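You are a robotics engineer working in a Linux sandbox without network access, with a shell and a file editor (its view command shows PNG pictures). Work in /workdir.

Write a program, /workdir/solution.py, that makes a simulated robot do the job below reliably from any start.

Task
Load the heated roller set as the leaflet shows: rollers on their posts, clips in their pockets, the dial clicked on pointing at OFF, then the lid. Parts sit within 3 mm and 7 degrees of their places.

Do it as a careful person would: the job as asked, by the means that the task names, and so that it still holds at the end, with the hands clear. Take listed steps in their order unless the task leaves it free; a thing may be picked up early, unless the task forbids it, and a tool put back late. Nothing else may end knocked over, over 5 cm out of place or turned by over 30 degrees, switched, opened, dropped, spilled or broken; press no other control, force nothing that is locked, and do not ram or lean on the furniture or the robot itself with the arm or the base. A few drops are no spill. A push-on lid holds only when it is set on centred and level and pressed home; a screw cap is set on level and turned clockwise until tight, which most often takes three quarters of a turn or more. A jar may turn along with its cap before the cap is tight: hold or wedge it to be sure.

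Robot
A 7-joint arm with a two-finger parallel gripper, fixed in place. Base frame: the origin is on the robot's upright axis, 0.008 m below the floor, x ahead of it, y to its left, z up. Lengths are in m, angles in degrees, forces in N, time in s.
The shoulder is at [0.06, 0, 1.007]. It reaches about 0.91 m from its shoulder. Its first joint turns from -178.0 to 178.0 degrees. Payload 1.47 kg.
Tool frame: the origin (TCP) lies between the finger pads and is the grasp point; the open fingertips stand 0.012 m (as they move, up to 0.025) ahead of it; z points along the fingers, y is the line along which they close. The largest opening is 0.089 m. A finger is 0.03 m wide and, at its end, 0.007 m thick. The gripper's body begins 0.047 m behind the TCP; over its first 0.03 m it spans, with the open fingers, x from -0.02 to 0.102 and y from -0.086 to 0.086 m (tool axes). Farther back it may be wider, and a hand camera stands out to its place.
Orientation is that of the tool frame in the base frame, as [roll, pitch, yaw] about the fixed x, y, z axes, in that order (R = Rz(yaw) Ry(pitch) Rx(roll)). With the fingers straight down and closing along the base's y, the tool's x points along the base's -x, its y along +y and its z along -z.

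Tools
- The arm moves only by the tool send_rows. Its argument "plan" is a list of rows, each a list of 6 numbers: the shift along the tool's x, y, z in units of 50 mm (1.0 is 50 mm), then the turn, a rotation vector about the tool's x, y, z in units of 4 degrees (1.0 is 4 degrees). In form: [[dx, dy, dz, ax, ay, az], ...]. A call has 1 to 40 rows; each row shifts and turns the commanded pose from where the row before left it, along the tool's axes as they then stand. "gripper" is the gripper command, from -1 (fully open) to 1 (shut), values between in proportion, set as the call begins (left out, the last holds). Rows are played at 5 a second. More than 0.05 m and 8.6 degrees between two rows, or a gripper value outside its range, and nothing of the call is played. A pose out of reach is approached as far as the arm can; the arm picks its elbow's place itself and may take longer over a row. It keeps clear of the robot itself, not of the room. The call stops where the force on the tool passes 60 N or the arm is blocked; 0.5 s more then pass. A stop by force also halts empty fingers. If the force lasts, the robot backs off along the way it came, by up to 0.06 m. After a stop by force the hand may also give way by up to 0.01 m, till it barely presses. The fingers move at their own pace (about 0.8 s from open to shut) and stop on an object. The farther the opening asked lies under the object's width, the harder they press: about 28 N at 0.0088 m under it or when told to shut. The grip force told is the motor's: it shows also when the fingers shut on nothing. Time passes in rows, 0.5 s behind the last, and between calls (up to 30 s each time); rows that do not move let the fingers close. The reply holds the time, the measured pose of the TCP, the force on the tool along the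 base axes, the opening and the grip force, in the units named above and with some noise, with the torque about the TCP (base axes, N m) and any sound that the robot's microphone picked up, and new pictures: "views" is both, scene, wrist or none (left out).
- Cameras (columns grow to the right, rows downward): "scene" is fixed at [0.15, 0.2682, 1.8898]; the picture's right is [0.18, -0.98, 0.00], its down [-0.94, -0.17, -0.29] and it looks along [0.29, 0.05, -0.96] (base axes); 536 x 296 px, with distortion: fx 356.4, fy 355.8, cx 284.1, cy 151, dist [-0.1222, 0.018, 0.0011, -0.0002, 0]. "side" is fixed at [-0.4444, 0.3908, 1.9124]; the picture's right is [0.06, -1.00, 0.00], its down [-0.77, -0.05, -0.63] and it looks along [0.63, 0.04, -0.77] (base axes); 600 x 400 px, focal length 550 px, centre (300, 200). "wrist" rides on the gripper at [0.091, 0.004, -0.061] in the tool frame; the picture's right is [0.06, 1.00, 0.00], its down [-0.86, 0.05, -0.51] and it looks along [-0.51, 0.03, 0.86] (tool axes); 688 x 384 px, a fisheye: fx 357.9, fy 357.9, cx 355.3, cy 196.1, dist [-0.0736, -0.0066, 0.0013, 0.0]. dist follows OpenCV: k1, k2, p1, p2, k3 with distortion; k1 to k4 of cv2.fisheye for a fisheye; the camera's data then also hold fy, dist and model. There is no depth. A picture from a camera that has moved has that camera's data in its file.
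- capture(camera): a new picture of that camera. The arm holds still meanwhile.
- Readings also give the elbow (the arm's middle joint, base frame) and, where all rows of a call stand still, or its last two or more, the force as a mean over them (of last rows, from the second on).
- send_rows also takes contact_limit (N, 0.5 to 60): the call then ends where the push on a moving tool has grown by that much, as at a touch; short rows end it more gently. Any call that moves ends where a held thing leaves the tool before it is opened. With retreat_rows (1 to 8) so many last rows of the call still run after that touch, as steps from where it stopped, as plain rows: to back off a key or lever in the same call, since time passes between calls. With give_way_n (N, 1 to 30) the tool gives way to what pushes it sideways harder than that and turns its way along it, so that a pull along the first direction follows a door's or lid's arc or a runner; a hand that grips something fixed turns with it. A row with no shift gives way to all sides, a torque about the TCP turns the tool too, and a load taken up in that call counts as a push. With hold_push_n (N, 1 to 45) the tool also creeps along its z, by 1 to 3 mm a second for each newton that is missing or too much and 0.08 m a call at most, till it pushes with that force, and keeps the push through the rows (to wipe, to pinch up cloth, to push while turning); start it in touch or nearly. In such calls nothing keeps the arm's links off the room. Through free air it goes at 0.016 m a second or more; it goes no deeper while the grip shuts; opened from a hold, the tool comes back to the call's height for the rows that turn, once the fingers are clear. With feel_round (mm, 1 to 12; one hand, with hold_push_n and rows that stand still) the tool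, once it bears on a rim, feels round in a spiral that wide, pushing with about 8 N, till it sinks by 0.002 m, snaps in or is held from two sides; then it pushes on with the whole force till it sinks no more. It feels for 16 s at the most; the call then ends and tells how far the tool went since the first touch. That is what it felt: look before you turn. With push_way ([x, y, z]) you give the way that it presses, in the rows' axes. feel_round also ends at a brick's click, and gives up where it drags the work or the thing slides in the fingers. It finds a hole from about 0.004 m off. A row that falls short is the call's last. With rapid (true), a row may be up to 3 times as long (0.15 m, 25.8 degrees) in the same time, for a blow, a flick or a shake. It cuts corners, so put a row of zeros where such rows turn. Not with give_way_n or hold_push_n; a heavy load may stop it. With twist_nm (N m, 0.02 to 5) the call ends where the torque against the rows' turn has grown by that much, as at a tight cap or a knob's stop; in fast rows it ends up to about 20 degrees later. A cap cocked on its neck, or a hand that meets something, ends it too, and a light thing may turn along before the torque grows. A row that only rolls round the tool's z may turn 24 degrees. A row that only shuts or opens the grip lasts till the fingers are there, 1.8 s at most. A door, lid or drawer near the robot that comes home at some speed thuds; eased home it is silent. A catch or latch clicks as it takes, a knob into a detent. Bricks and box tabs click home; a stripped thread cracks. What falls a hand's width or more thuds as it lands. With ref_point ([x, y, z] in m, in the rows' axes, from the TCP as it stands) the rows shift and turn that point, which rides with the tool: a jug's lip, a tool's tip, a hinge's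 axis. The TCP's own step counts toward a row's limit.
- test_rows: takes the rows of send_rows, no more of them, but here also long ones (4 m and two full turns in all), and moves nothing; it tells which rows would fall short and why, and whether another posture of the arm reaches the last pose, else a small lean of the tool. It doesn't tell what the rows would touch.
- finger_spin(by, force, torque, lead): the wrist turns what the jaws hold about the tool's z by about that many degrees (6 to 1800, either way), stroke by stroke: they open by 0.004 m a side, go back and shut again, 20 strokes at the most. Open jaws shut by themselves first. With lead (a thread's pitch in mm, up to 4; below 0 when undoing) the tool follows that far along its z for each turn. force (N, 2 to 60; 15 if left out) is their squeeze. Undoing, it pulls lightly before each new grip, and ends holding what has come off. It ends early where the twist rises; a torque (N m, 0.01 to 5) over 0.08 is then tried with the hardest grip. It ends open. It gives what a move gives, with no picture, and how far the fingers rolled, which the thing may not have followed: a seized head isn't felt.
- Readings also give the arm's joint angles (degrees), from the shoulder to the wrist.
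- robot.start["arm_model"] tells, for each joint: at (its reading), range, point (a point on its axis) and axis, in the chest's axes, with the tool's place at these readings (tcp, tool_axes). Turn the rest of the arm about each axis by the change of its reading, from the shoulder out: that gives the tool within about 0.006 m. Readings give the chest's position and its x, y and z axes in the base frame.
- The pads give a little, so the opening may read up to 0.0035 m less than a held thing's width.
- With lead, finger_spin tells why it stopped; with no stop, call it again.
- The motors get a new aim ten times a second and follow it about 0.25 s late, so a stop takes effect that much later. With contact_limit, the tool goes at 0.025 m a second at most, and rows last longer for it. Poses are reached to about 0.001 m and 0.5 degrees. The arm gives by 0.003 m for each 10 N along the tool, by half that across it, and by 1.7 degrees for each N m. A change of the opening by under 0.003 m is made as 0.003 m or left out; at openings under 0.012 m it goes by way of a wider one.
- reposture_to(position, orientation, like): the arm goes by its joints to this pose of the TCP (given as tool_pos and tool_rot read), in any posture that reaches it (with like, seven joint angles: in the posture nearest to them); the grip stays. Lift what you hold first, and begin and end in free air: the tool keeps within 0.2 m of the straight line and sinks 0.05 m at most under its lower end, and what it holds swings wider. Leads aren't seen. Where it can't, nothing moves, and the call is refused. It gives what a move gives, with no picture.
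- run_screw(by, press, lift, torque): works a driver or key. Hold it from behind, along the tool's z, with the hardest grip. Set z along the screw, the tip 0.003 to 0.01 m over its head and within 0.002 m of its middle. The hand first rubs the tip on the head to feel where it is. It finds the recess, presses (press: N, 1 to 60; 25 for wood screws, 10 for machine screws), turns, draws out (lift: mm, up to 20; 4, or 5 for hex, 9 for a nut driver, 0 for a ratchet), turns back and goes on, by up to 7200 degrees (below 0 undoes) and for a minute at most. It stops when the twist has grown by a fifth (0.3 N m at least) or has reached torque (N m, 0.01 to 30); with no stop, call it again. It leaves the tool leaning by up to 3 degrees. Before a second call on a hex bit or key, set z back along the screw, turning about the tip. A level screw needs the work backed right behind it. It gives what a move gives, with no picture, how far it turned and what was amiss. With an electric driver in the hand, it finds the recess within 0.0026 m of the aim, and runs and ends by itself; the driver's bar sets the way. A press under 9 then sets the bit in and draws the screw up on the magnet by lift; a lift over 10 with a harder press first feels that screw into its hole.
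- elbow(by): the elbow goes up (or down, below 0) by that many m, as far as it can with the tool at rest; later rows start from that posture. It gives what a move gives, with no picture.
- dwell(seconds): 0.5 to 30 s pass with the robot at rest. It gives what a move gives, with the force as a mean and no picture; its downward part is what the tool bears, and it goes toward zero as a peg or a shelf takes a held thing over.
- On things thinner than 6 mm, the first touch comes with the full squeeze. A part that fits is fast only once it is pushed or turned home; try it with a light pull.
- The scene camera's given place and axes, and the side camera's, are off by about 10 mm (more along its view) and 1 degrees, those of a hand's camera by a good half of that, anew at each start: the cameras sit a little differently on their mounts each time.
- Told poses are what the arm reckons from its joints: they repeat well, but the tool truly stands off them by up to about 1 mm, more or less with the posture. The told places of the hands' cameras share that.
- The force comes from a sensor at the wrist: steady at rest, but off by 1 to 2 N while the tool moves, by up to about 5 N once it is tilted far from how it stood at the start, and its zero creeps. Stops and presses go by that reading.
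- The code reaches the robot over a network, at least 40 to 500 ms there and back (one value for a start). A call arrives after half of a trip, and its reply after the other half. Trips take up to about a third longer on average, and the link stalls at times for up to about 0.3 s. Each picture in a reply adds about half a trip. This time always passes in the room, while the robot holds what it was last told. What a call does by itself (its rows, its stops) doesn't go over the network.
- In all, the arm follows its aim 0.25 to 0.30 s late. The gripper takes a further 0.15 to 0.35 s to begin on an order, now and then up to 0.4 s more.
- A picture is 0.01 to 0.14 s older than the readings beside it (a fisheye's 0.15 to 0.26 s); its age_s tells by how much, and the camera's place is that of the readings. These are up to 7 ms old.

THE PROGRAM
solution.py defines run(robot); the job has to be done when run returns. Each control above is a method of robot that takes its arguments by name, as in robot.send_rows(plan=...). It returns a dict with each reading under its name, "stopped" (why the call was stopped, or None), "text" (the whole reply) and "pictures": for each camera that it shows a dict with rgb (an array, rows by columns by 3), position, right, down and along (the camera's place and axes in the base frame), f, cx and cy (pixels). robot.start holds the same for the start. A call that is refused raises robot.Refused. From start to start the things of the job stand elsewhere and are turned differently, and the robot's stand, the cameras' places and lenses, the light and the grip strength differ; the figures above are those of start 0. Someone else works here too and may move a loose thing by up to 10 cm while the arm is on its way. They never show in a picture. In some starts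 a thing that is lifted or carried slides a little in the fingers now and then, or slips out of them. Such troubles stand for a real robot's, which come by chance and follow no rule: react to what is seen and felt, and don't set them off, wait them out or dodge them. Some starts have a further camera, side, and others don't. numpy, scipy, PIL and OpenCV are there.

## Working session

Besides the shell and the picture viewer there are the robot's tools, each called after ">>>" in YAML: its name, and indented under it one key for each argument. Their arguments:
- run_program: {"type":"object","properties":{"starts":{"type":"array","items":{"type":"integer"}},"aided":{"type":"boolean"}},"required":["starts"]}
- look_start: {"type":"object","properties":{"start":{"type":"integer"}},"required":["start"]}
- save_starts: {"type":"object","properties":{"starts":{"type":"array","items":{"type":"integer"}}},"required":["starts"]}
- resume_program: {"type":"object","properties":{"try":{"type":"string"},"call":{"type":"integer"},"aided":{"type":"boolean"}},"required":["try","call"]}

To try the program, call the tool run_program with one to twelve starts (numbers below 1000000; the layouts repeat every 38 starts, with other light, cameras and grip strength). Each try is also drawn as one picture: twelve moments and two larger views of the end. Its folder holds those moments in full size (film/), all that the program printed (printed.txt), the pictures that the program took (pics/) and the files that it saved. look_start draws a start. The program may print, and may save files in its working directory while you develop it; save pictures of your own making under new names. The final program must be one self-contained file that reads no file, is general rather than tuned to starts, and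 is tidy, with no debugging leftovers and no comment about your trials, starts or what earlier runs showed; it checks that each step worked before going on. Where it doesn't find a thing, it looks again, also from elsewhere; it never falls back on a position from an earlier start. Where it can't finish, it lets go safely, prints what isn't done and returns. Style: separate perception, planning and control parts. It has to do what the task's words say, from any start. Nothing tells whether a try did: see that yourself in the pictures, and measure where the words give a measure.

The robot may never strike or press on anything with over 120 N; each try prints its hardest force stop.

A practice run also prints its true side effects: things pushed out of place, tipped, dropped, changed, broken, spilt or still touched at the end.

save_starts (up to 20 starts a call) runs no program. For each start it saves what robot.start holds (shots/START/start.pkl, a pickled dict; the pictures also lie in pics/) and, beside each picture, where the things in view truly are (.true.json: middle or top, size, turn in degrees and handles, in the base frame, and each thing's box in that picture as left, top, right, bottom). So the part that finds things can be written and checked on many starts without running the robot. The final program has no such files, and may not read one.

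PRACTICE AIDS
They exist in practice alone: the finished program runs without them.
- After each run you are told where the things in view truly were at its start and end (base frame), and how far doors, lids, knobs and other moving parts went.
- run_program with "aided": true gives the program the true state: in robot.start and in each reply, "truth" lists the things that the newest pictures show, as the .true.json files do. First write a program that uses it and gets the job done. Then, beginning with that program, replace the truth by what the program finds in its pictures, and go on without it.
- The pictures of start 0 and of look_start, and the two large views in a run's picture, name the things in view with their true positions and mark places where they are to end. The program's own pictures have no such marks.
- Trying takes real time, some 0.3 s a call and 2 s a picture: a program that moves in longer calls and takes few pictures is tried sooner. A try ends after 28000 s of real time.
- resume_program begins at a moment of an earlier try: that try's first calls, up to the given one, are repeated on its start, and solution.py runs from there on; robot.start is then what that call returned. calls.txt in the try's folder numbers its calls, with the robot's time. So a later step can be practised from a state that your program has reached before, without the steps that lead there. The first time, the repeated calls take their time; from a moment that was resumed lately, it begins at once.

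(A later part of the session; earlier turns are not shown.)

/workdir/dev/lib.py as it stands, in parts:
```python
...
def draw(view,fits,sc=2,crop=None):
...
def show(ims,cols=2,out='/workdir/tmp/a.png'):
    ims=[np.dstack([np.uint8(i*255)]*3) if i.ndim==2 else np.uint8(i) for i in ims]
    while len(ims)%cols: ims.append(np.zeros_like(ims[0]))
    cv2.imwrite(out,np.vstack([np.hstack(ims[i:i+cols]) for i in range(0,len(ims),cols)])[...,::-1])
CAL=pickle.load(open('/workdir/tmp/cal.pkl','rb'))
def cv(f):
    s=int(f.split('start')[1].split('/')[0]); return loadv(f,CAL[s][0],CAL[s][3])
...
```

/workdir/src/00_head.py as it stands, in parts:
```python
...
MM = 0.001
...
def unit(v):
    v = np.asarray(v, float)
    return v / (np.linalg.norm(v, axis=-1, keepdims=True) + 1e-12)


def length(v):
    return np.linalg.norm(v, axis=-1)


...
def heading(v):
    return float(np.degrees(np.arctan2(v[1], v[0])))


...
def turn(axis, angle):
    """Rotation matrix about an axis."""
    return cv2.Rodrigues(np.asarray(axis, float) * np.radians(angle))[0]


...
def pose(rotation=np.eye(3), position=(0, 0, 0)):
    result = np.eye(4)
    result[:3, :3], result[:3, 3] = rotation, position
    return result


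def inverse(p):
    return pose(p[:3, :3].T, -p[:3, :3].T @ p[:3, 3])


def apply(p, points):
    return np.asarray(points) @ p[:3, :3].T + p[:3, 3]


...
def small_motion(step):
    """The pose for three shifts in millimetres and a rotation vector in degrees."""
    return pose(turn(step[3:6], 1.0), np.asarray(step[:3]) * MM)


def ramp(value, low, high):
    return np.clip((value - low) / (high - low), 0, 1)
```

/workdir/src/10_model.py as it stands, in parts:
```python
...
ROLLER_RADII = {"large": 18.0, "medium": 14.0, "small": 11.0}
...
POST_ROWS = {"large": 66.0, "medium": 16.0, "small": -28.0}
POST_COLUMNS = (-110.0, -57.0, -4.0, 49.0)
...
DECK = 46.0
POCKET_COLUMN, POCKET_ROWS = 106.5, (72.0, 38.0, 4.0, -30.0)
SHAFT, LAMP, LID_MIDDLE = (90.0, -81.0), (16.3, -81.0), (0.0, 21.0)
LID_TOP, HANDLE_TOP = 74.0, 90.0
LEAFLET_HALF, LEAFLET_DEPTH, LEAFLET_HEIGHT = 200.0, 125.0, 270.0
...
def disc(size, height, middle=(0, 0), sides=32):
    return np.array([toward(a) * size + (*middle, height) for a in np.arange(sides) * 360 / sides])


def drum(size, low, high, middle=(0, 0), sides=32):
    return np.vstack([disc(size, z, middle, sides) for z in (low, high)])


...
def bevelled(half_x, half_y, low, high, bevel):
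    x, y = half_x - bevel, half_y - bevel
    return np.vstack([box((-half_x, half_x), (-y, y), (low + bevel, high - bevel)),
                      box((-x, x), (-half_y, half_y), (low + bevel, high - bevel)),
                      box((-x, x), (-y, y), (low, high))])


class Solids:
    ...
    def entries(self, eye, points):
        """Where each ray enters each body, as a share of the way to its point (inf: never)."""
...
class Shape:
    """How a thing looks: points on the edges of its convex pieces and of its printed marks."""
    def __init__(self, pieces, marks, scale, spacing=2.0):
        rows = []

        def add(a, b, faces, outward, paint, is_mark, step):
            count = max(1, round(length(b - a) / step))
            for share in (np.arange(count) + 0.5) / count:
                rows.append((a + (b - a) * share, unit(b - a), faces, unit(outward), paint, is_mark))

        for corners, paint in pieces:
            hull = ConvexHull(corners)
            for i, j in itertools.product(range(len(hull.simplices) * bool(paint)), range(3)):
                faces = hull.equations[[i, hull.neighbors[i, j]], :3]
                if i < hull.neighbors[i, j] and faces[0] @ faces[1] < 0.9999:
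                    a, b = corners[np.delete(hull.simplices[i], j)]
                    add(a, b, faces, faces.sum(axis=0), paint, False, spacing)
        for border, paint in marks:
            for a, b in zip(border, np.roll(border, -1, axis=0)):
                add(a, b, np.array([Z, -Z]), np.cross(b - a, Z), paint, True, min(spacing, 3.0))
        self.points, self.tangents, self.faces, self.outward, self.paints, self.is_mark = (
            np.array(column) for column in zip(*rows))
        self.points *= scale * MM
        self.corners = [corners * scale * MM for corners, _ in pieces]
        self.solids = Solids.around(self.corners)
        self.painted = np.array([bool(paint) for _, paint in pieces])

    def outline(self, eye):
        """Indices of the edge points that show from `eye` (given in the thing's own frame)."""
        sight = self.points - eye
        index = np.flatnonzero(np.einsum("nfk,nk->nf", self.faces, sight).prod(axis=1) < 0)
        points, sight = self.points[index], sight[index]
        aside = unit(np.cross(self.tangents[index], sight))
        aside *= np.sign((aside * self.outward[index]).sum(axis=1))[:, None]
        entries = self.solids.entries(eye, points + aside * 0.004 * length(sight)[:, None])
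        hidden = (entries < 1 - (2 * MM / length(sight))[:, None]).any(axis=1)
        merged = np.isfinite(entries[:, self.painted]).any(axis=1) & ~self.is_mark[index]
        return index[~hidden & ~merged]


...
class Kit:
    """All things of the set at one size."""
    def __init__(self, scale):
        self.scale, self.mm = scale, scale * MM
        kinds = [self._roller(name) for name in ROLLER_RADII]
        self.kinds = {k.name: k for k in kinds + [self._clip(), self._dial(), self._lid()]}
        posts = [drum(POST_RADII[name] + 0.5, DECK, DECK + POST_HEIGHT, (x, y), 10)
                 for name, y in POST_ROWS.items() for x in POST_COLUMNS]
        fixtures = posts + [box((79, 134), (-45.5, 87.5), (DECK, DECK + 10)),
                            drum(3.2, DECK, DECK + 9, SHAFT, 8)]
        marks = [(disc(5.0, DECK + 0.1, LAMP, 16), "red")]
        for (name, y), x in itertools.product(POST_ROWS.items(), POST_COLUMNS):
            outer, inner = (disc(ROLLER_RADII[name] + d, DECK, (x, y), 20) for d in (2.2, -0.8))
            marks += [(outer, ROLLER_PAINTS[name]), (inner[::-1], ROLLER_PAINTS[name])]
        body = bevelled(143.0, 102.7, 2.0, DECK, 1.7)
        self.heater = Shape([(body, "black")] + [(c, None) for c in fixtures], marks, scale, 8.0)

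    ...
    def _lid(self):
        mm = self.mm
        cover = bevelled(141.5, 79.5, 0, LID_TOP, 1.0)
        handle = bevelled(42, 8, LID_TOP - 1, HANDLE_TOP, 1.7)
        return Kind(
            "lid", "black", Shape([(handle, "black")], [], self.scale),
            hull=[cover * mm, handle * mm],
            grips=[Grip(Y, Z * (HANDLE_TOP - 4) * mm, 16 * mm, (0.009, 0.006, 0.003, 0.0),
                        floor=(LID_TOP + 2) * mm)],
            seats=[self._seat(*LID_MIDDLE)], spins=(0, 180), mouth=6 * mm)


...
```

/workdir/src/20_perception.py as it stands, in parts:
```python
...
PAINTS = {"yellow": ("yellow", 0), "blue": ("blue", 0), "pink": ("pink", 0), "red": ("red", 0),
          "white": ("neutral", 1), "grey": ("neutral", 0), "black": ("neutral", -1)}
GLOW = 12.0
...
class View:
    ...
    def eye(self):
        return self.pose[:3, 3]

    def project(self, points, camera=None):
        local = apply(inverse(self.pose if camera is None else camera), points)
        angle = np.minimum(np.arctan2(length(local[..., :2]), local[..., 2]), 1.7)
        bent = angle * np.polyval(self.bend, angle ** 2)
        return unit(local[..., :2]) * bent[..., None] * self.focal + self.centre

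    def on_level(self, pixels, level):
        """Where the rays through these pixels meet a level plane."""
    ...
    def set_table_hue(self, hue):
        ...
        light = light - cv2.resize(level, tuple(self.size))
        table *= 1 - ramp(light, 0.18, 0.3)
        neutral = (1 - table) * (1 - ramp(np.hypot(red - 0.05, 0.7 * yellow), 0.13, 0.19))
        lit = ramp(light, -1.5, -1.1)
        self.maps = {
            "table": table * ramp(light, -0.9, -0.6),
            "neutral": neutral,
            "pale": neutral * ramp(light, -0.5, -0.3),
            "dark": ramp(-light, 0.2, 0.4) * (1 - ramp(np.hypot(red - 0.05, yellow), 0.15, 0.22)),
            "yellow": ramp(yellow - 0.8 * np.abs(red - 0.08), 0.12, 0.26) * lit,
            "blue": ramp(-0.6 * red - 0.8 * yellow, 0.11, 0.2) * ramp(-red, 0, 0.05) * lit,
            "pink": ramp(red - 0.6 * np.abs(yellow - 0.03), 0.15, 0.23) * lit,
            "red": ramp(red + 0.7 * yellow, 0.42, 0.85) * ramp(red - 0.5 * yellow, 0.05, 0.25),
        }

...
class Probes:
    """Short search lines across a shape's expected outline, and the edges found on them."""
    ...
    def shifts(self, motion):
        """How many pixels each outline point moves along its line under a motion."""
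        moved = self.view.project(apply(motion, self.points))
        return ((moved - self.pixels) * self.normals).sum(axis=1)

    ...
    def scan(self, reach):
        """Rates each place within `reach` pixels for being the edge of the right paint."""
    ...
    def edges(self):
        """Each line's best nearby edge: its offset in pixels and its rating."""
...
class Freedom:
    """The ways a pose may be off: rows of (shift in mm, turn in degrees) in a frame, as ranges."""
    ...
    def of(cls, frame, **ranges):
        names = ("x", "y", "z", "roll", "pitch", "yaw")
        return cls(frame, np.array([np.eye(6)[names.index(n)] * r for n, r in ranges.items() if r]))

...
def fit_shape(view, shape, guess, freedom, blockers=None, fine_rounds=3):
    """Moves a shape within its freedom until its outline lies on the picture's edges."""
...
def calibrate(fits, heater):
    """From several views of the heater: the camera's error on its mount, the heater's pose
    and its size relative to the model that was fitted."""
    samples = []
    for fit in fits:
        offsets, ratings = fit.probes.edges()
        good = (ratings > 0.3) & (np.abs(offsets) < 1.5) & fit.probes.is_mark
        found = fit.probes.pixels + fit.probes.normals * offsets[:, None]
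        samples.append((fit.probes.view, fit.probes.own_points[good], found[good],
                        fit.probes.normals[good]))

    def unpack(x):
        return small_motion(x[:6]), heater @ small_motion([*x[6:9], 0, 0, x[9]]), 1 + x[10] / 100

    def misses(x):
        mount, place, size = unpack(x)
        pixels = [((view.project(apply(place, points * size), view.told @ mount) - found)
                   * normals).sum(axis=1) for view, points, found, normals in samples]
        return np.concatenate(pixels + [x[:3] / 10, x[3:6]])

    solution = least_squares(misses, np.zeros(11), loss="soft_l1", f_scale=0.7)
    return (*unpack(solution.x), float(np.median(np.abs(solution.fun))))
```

View /workdir/tmp/a.png

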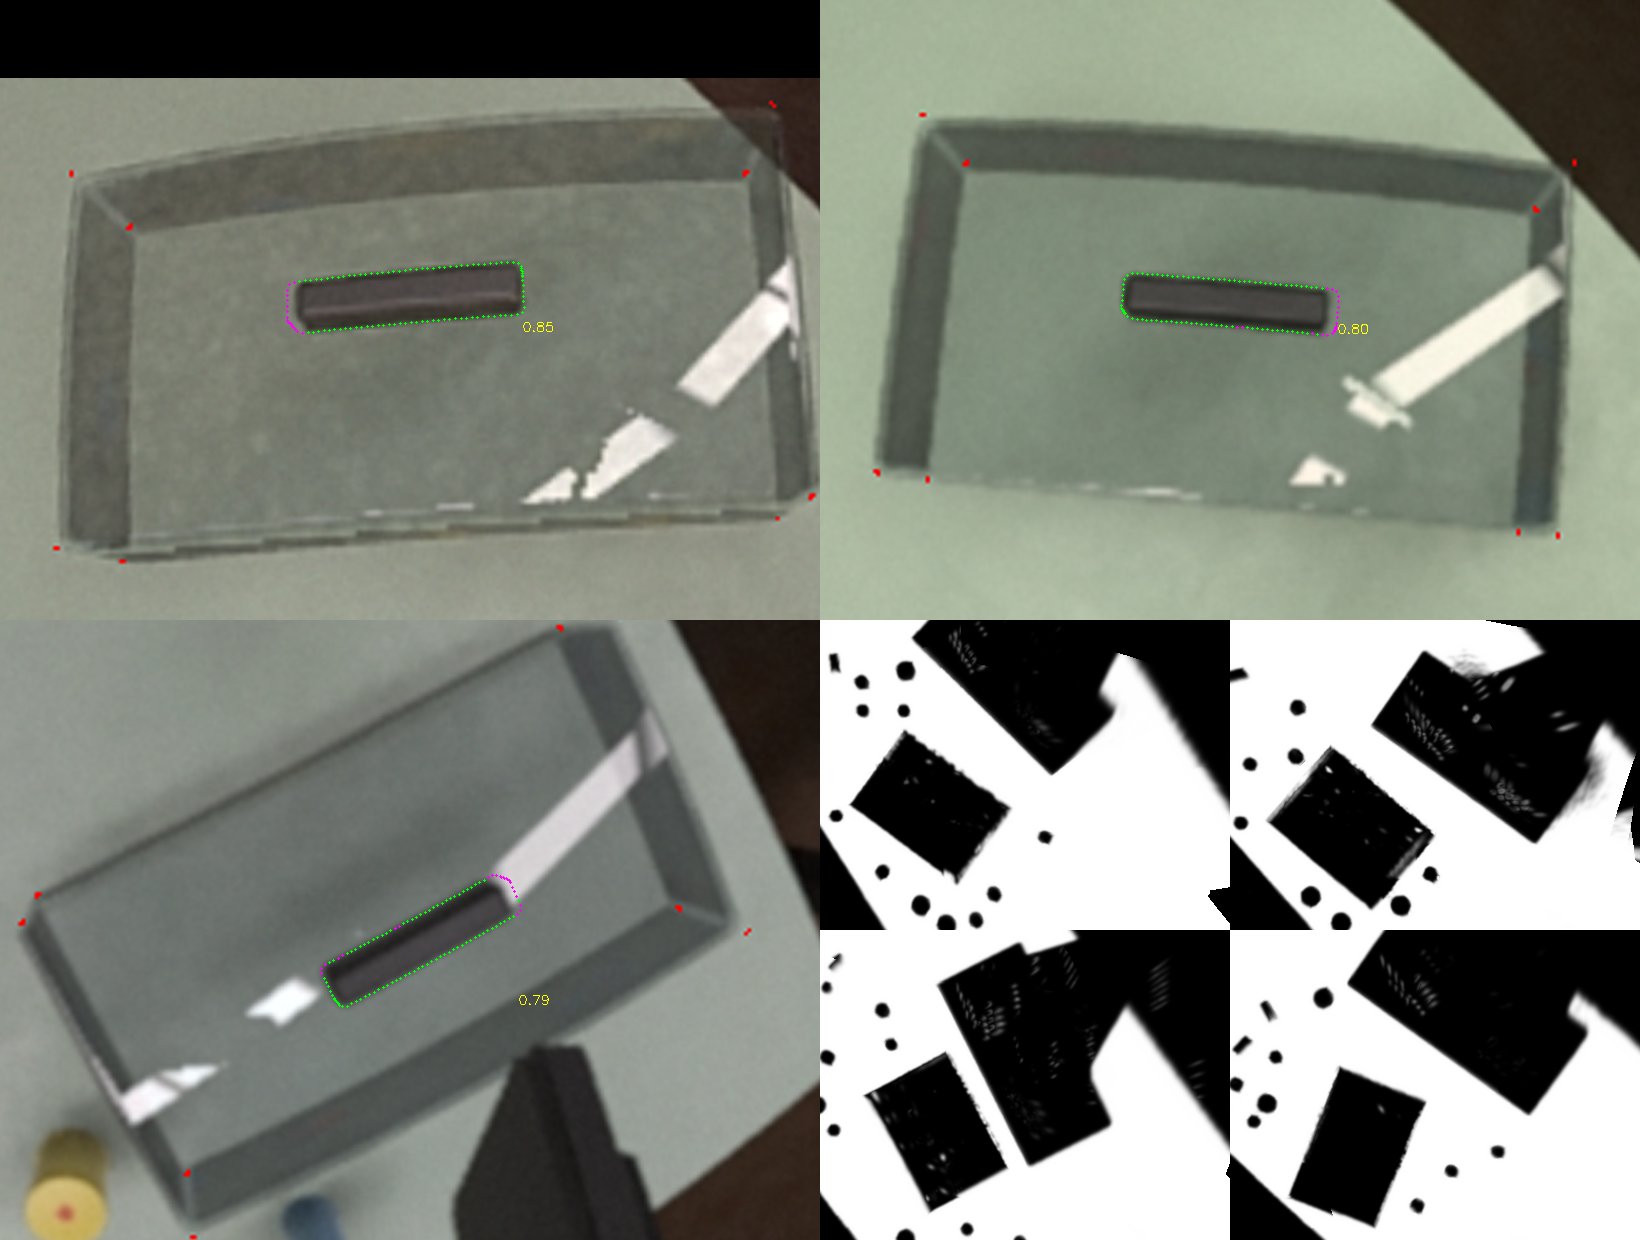

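```bash
cd /workdir && python - <<'E'
p='src/10_model.py'; s=open(p).read()
s=s.replace("""        self.painted = np.array([bool(paint) for _, paint in pieces])
""","""        self.piece_paints = np.array([paint or "" for _, paint in pieces])
""")
s=s.replace("""        merged = np.isfinite(entries[:, self.painted]).any(axis=1) & ~self.is_mark[index]
""","""        alike = self.paints[index, None] == self.piece_paints
        merged = (np.isfinite(entries) & alike).any(axis=1) & ~self.is_mark[index]
""")
s=s.replace("""Shape([(handle, "black")], [], self.scale)""","""Shape([(handle, "black"), (cover, "tinted")], [], self.scale)""")
s=s.replace("bevelled(42, 8,","bevelled(40, 8,")
s=s.replace("""        body = bevelled(143.0""","""        marks += [(oblong(22.7, 11.0, DECK + 10.1, (POCKET_COLUMN, y)), "black") for y in POCKET_ROWS]
        body = bevelled(143.0""")
s=s.replace("""def drum(""","""def oblong(half_x, half_y, height, middle):
    return np.array([(1, -1, 0), (1, 1, 0), (-1, 1, 0), (-1, -1, 0)]) * (half_x, half_y, 0) + (
        *middle, height)


def drum(""")
open(p,'w').write(s)
p='src/20_perception.py'; s=open(p).read()
s=s.replace('''"black": ("neutral", -1)}''','''"black": ("neutral", -1),
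          "tinted": ("any", -1)}''')
s=s.replace('''            "dark": ramp(-light, 0.2, 0.4) * (1 - ramp(np.hypot(red - 0.05, yellow), 0.15, 0.22)),
''','''            "dark": neutral * ramp(-light, 0.0, 0.2),
            "any": np.ones_like(light),
''')
s=s.replace("& fit.probes.is_mark\n","& (fit.probes.paints != \"black\")\n")
open(p,'w').write(s)
E
cat >> dev/lib.py <<'E'
def tune(groups,basis,free=(0,1,5),reach=4,scale=1):
    "groups: list of (shape,place,scale,[views or (view,blockers)]); basis(p_mm,outward,paint,is_mark)->dict name:(n,3) displacement"
    rows=[];rhs=[];w=[];gi=[]
    for g,(shape,place,sc,views) in enumerate(groups):
        for v in views:
            v,b=v if isinstance(v,tuple) else (v,None)
            P=Probes(v,shape,place,b,2000)
            if len(P.points)<12: continue
            P.scan(reach); o,r=P.edges()
            B=basis(P.own_points/sc/MM,P.paints,P.is_mark)
            J=[((v.project(apply(place,P.own_points+d*sc*1e-4))-P.pixels)*P.normals).sum(1)*10 for d in B.values()]
            K=np.zeros((len(groups)*len(free),len(o)))
            for i,k in enumerate(free): K[g*len(free)+i]=P.shifts(place@small_motion(np.eye(6)[k]*.1)@inverse(place))*10
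            rows.append(np.vstack([J,K]).T); rhs.append(o); w.append(r)
    A=np.vstack(rows); b=np.concatenate(rhs); w=np.concatenate(w); x=np.zeros(A.shape[1])
    for sp in (3,2,1,1,.6,.6,.6):
        W=w/(1+((b-A@x)/sp)**2); N=A.T@(A*W[:,None])+1e-2*np.eye(len(x)); x=np.linalg.solve(N,A.T@(W*b))
    sd=np.sqrt(np.diag(np.linalg.inv(N)))
    print(' '.join(f'{k}={a:.2f}({s:.2f})' for k,a,s in zip(B,x,sd)),'med',round(np.median(abs(b)[w>.3]),2),round(np.median(abs(b-A@x)[w>.3]),2))
E
cat > tmp/t.py <<'E'
import sys; sys.path.insert(0,'dev')
from lib import *
def hb(p,paint,mark):
    c=lambda m,d:m[:,None]*d; body=~mark; pk=mark&(paint=='black'); ring=mark&~pk&(paint!='red'); lamp=paint=='red'
    C=np.array([(x,y,DECK) for y in POST_ROWS.values() for x in POST_COLUMNS]); R=np.repeat(list(ROLLER_RADII.values()),4); i=length(p[:,None]-C).argmin(1); d=p-C[i]; outer=length(d)>R[i]+.5
    py=np.array(POCKET_ROWS)[abs(p[:,1:2]-POCKET_ROWS).argmin(1)]; hi=p[:,2]>20
    return dict(outer=c(ring&outer,unit(d)),inner=c(ring&~outer,unit(d)),bxt=c(body&hi,np.sign(p)*X),byt=c(body&hi,np.sign(p)*Y),bxl=c(body&~hi,np.sign(p)*X),byl=c(body&~hi,np.sign(p)*Y),ox=c(body,X),oy=c(body,Y),zt=c(body&hi,Z),zl=c(body&~hi,Z),
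      px=c(pk,X),py=c(pk,Y),pz=c(pk,Z),phx=c(pk*np.sign(p[:,0]-POCKET_COLUMN),X),phy=c(pk*np.sign(p[:,1]-py),Y),lx=c(lamp,X),ly=c(lamp,Y),lr=c(lamp,unit(p-(*LAMP,DECK))),lz=c(lamp,Z))
def lb(p,paint,mark):
    c=lambda m,d:m[:,None]*d; h=paint=='black'
    return dict(cx=c(~h,np.sign(p)*X),cy=c(~h,np.sign(p)*Y),cz=c(~h&(p[:,2]>40),Z),hx=c(h,np.sign(p)*X),hy=c(h,np.sign(p)*Y),ht=c(h&(p[:,2]>80),Z),hl=c(h&(p[:,2]<80),Z))
G=[]
for s in (1,4,13,34,35):
    g=(Kit(CAL[s][2]).heater,CAL[s][1],CAL[s][2],[cv(f'runs/010_start{s}/p{n:04d}.pkl') for n in (4,6,20,22,24,26)]); tune([g],hb,range(6)); G.append(g)
tune(G,hb,range(6))
G=[]
for s,n,px in [(4,16,[(318,1002),(398,996)]),(35,16,[(1241,1075),(1314,1080)]),(34,16,[(1295,802),(1360,772)])]:
    v=cv(f'runs/010_start{s}/p00{n}.pkl'); tz=CAL[s][1][2,3]; k=Kit(CAL[s][2]); P=lambda x,y:(np.array([x%825,y%460])+.5)/1.2-.5
    e=[v.on_level(P(*p),tz+.085) for p in px]; T=pose(turn(Z,heading(e[1]-e[0])),[*((e[0]+e[1])/2)[:2],tz])
    f=fit_shape(v,k.kinds['lid'].shape,T,Freedom.of(T,x=10,y=10,yaw=8)); print(f.support)
    g=(k.kinds['lid'].shape,f.pose,k.scale,[cv(f'runs/010_start{s}/p{n:04d}.pkl') for n in (4,14,16,18,22,24)]); tune([g],lb); G.append(g)
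tune(G,lb)
E
python tmp/t.py
```

```text
outer=0.31(0.03) inner=-0.56(0.03) bxt=1.25(0.16) byt=-0.34(0.12) bxl=-0.11(0.41) byl=-2.51(0.47) ox=-0.24(0.12) oy=0.07(0.09) zt=-0.60(0.37) zl=12.66(3.78) px=-0.73(0.14) py=-0.08(0.08) pz=-0.23(0.35) phx=-0.03(0.11) phy=0.36(0.06) lx=0.10(0.21) ly=0.15(0.24) lr=0.23(0.14) lz=-0.03(0.64) med 0.44 0.25
outer=0.31(0.03) inner=-0.56(0.03) bxt=1.72(0.17) byt=-0.32(0.12) bxl=1.34(0.26) byl=-0.37(0.24) ox=0.14(0.13) oy=0.06(0.09) zt=-1.11(0.34) zl=31.20(3.74) px=-0.53(0.10) py=-0.10(0.08) pz=-0.25(0.25) phx=0.01(0.09) phy=0.27(0.05) lx=0.24(0.20) ly=0.09(0.22) lr=0.27(0.13) lz=0.26(0.45) med 0.43 0.16
outer=0.37(0.03) inner=-0.62(0.04) bxt=1.43(0.16) byt=-0.41(0.13) bxl=-0.21(0.52) byl=0.29(0.30) ox=-0.12(0.13) oy=0.08(0.11) zt=-0.53(0.35) zl=24.92(3.25) px=-0.53(0.11) py=0.03(0.09) pz=-0.86(0.25) phx=-0.23(0.10) phy=0.46(0.06) lx=0.27(0.25) ly=0.12(0.27) lr=0.38(0.17) lz=0.09(0.66) med 0.44 0.18
outer=0.59(0.03) inner=-0.94(0.04) bxt=1.69(0.16) byt=-0.28(0.14) bxl=-1.44(0.38) byl=-0.46(0.18) ox=-0.07(0.12) oy=0.15(0.10) zt=-1.45(0.34) zl=11.48(2.39) px=-0.59(0.10) py=0.05(0.09) pz=-0.74(0.24) phx=-0.38(0.10) phy=0.41(0.06) lx=0.15(0.26) ly=0.11(0.28) lr=0.36(0.17) lz=-0.07(0.64) med 0.62 0.18
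outer=0.45(0.03) inner=-0.71(0.04) bxt=1.49(0.14) byt=-0.03(0.14) bxl=-0.00(10.00) byl=-1.13(1.18) ox=0.08(0.11) oy=-0.11(0.11) zt=-1.35(0.34) zl=12.02(2.86) px=-0.46(0.11) py=0.01(0.09) pz=-0.82(0.25) phx=-0.31(0.09) phy=0.36(0.06) lx=0.18(0.21) ly=0.14(0.21) lr=0.05(0.14) lz=-0.02(0.51) med 0.49 0.17
outer=0.40(0.01) inner=-0.67(0.02) bxt=1.48(0.07) byt=-0.30(0.06) bxl=0.15(0.20) byl=-0.28(0.13) ox=-0.07(0.05) oy=0.06(0.04) zt=-0.96(0.15) zl=22.51(1.67) px=-0.56(0.05) py=-0.04(0.04) pz=-0.63(0.12) phx=-0.21(0.04) phy=0.36(0.03) lx=0.20(0.10) ly=0.11(0.11) lr=0.24(0.07) lz=0.06(0.25) med 0.48 0.2
0.8195431402918218
cx=-0.95(0.16) cy=-1.66(0.12) cz=1.96(0.37) hx=-0.70(0.24) hy=-0.67(0.21) ht=8.35(0.56) hl=4.35(0.51) med 0.49 0.22
0.8279250366904655
cx=-0.46(0.17) cy=-1.24(0.12) cz=0.24(0.44) hx=-0.79(0.33) hy=-0.39(0.23) ht=7.36(0.58) hl=5.03(1.42) med 0.4 0.19
0.6970349950812598
cx=-0.27(0.17) cy=-0.96(0.08) cz=-1.31(0.34) hx=-0.79(0.27) hy=-0.27(0.15) ht=6.03(0.56) hl=5.35(0.90) med 0.64 0.26
cx=-0.51(0.09) cy=-1.21(0.06) cz=0.05(0.22) hx=-0.77(0.16) hy=-0.46(0.11) ht=7.03(0.32) hl=4.17(0.38) med 0.52 0.25
```

```bash
cd /workdir && python - <<'E'
p='src/10_model.py'; s=open(p).read()
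s=s.replace("for d in (2.2, -0.8)","for d in (2.55, -1.4)").replace("bevelled(143.0, 102.7, 2.0, DECK, 1.7)","bevelled(144.4, 102.4, 2.0, DECK, 2.2)")
s=s.replace("oblong(22.7, 11.0, DECK + 10.1,","oblong(22.5, 11.3, DECK + 9.5,").replace("POCKET_ROWS = 106.5,","POCKET_ROWS = 106.0,").replace("(DECK, DECK + 10))","(DECK, DECK + 9.4))").replace("disc(5.0, DECK","disc(5.2, DECK")
s=s.replace("HANDLE_TOP = 74.0, 90.0","HANDLE_TOP = 74.0, 96.0").replace("bevelled(141.5, 79.5,","bevelled(141, 78.3,").replace("bevelled(40, 8, LID_TOP - 1, HANDLE_TOP, 1.7)","bevelled(39.5, 7.6, LID_TOP, HANDLE_TOP, 1.7)")
open(p,'w').write(s)
s=open('tmp/t.py').read()
s=s.replace("; tune([g],hb,range(6))","")
s+='''
k=Kit(CAL[0][2]); T=pose(turn(Z,39),[.889,.08,CAL[0][1][2,3]]); vs=[cv(f) for f in sorted(glob.glob('runs/00[45]_start0/*lid.pkl'))]
f=fit_shape(vs[1],k.kinds['lid'].shape,T,Freedom.of(T,x=15,y=15,yaw=8)); tune([(k.kinds['lid'].shape,f.pose,k.scale,vs)],lb)
show([draw(vs[1],[f],3,(vs[1].project(f.pose[:3,3]+Z*.03),410)),draw(vs[1],[],7,(vs[1].project(f.pose[:3,3]+Z*.08),410))])
'''
open('tmp/t.py','w').write(s)
E
python tmp/t.py
```

```text
outer=0.06(0.01) inner=-0.08(0.02) bxt=0.16(0.07) byt=0.03(0.05) bxl=-0.50(0.19) byl=0.25(0.13) ox=-0.06(0.05) oy=0.05(0.04) zt=-0.54(0.15) zl=30.56(1.62) px=-0.07(0.05) py=-0.04(0.04) pz=-0.04(0.11) phx=-0.02(0.04) phy=0.07(0.03) lx=0.20(0.10) ly=0.12(0.11) lr=0.04(0.07) lz=0.06(0.25) med 0.21 0.2
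0.8851469524497829
cx=-0.43(0.16) cy=-0.44(0.12) cz=1.75(0.37) hx=-0.21(0.22) hy=-0.26(0.19) ht=2.37(0.52) hl=3.36(0.47) med 0.34 0.21
0.902673121692362
cx=0.06(0.17) cy=-0.04(0.12) cz=0.24(0.44) hx=-0.28(0.31) hy=-0.05(0.22) ht=1.53(0.60) hl=3.80(1.39) med 0.25 0.19
0.8266703093996537
cx=0.25(0.16) cy=0.25(0.08) cz=-1.37(0.34) hx=-0.34(0.24) hy=0.09(0.15) ht=0.15(0.53) hl=4.35(0.86) med 0.36 0.26
cx=0.01(0.09) cy=0.00(0.06) cz=-0.04(0.22) hx=-0.29(0.14) hy=-0.09(0.10) ht=1.13(0.31) hl=3.16(0.37) med 0.31 0.25
cx=-1.75(0.25) cy=-0.63(0.13) cz=3.57(0.30) hx=-0.85(0.17) hy=-0.37(0.10) ht=2.93(0.27) hl=4.44(0.32) med 0.55 0.23
```

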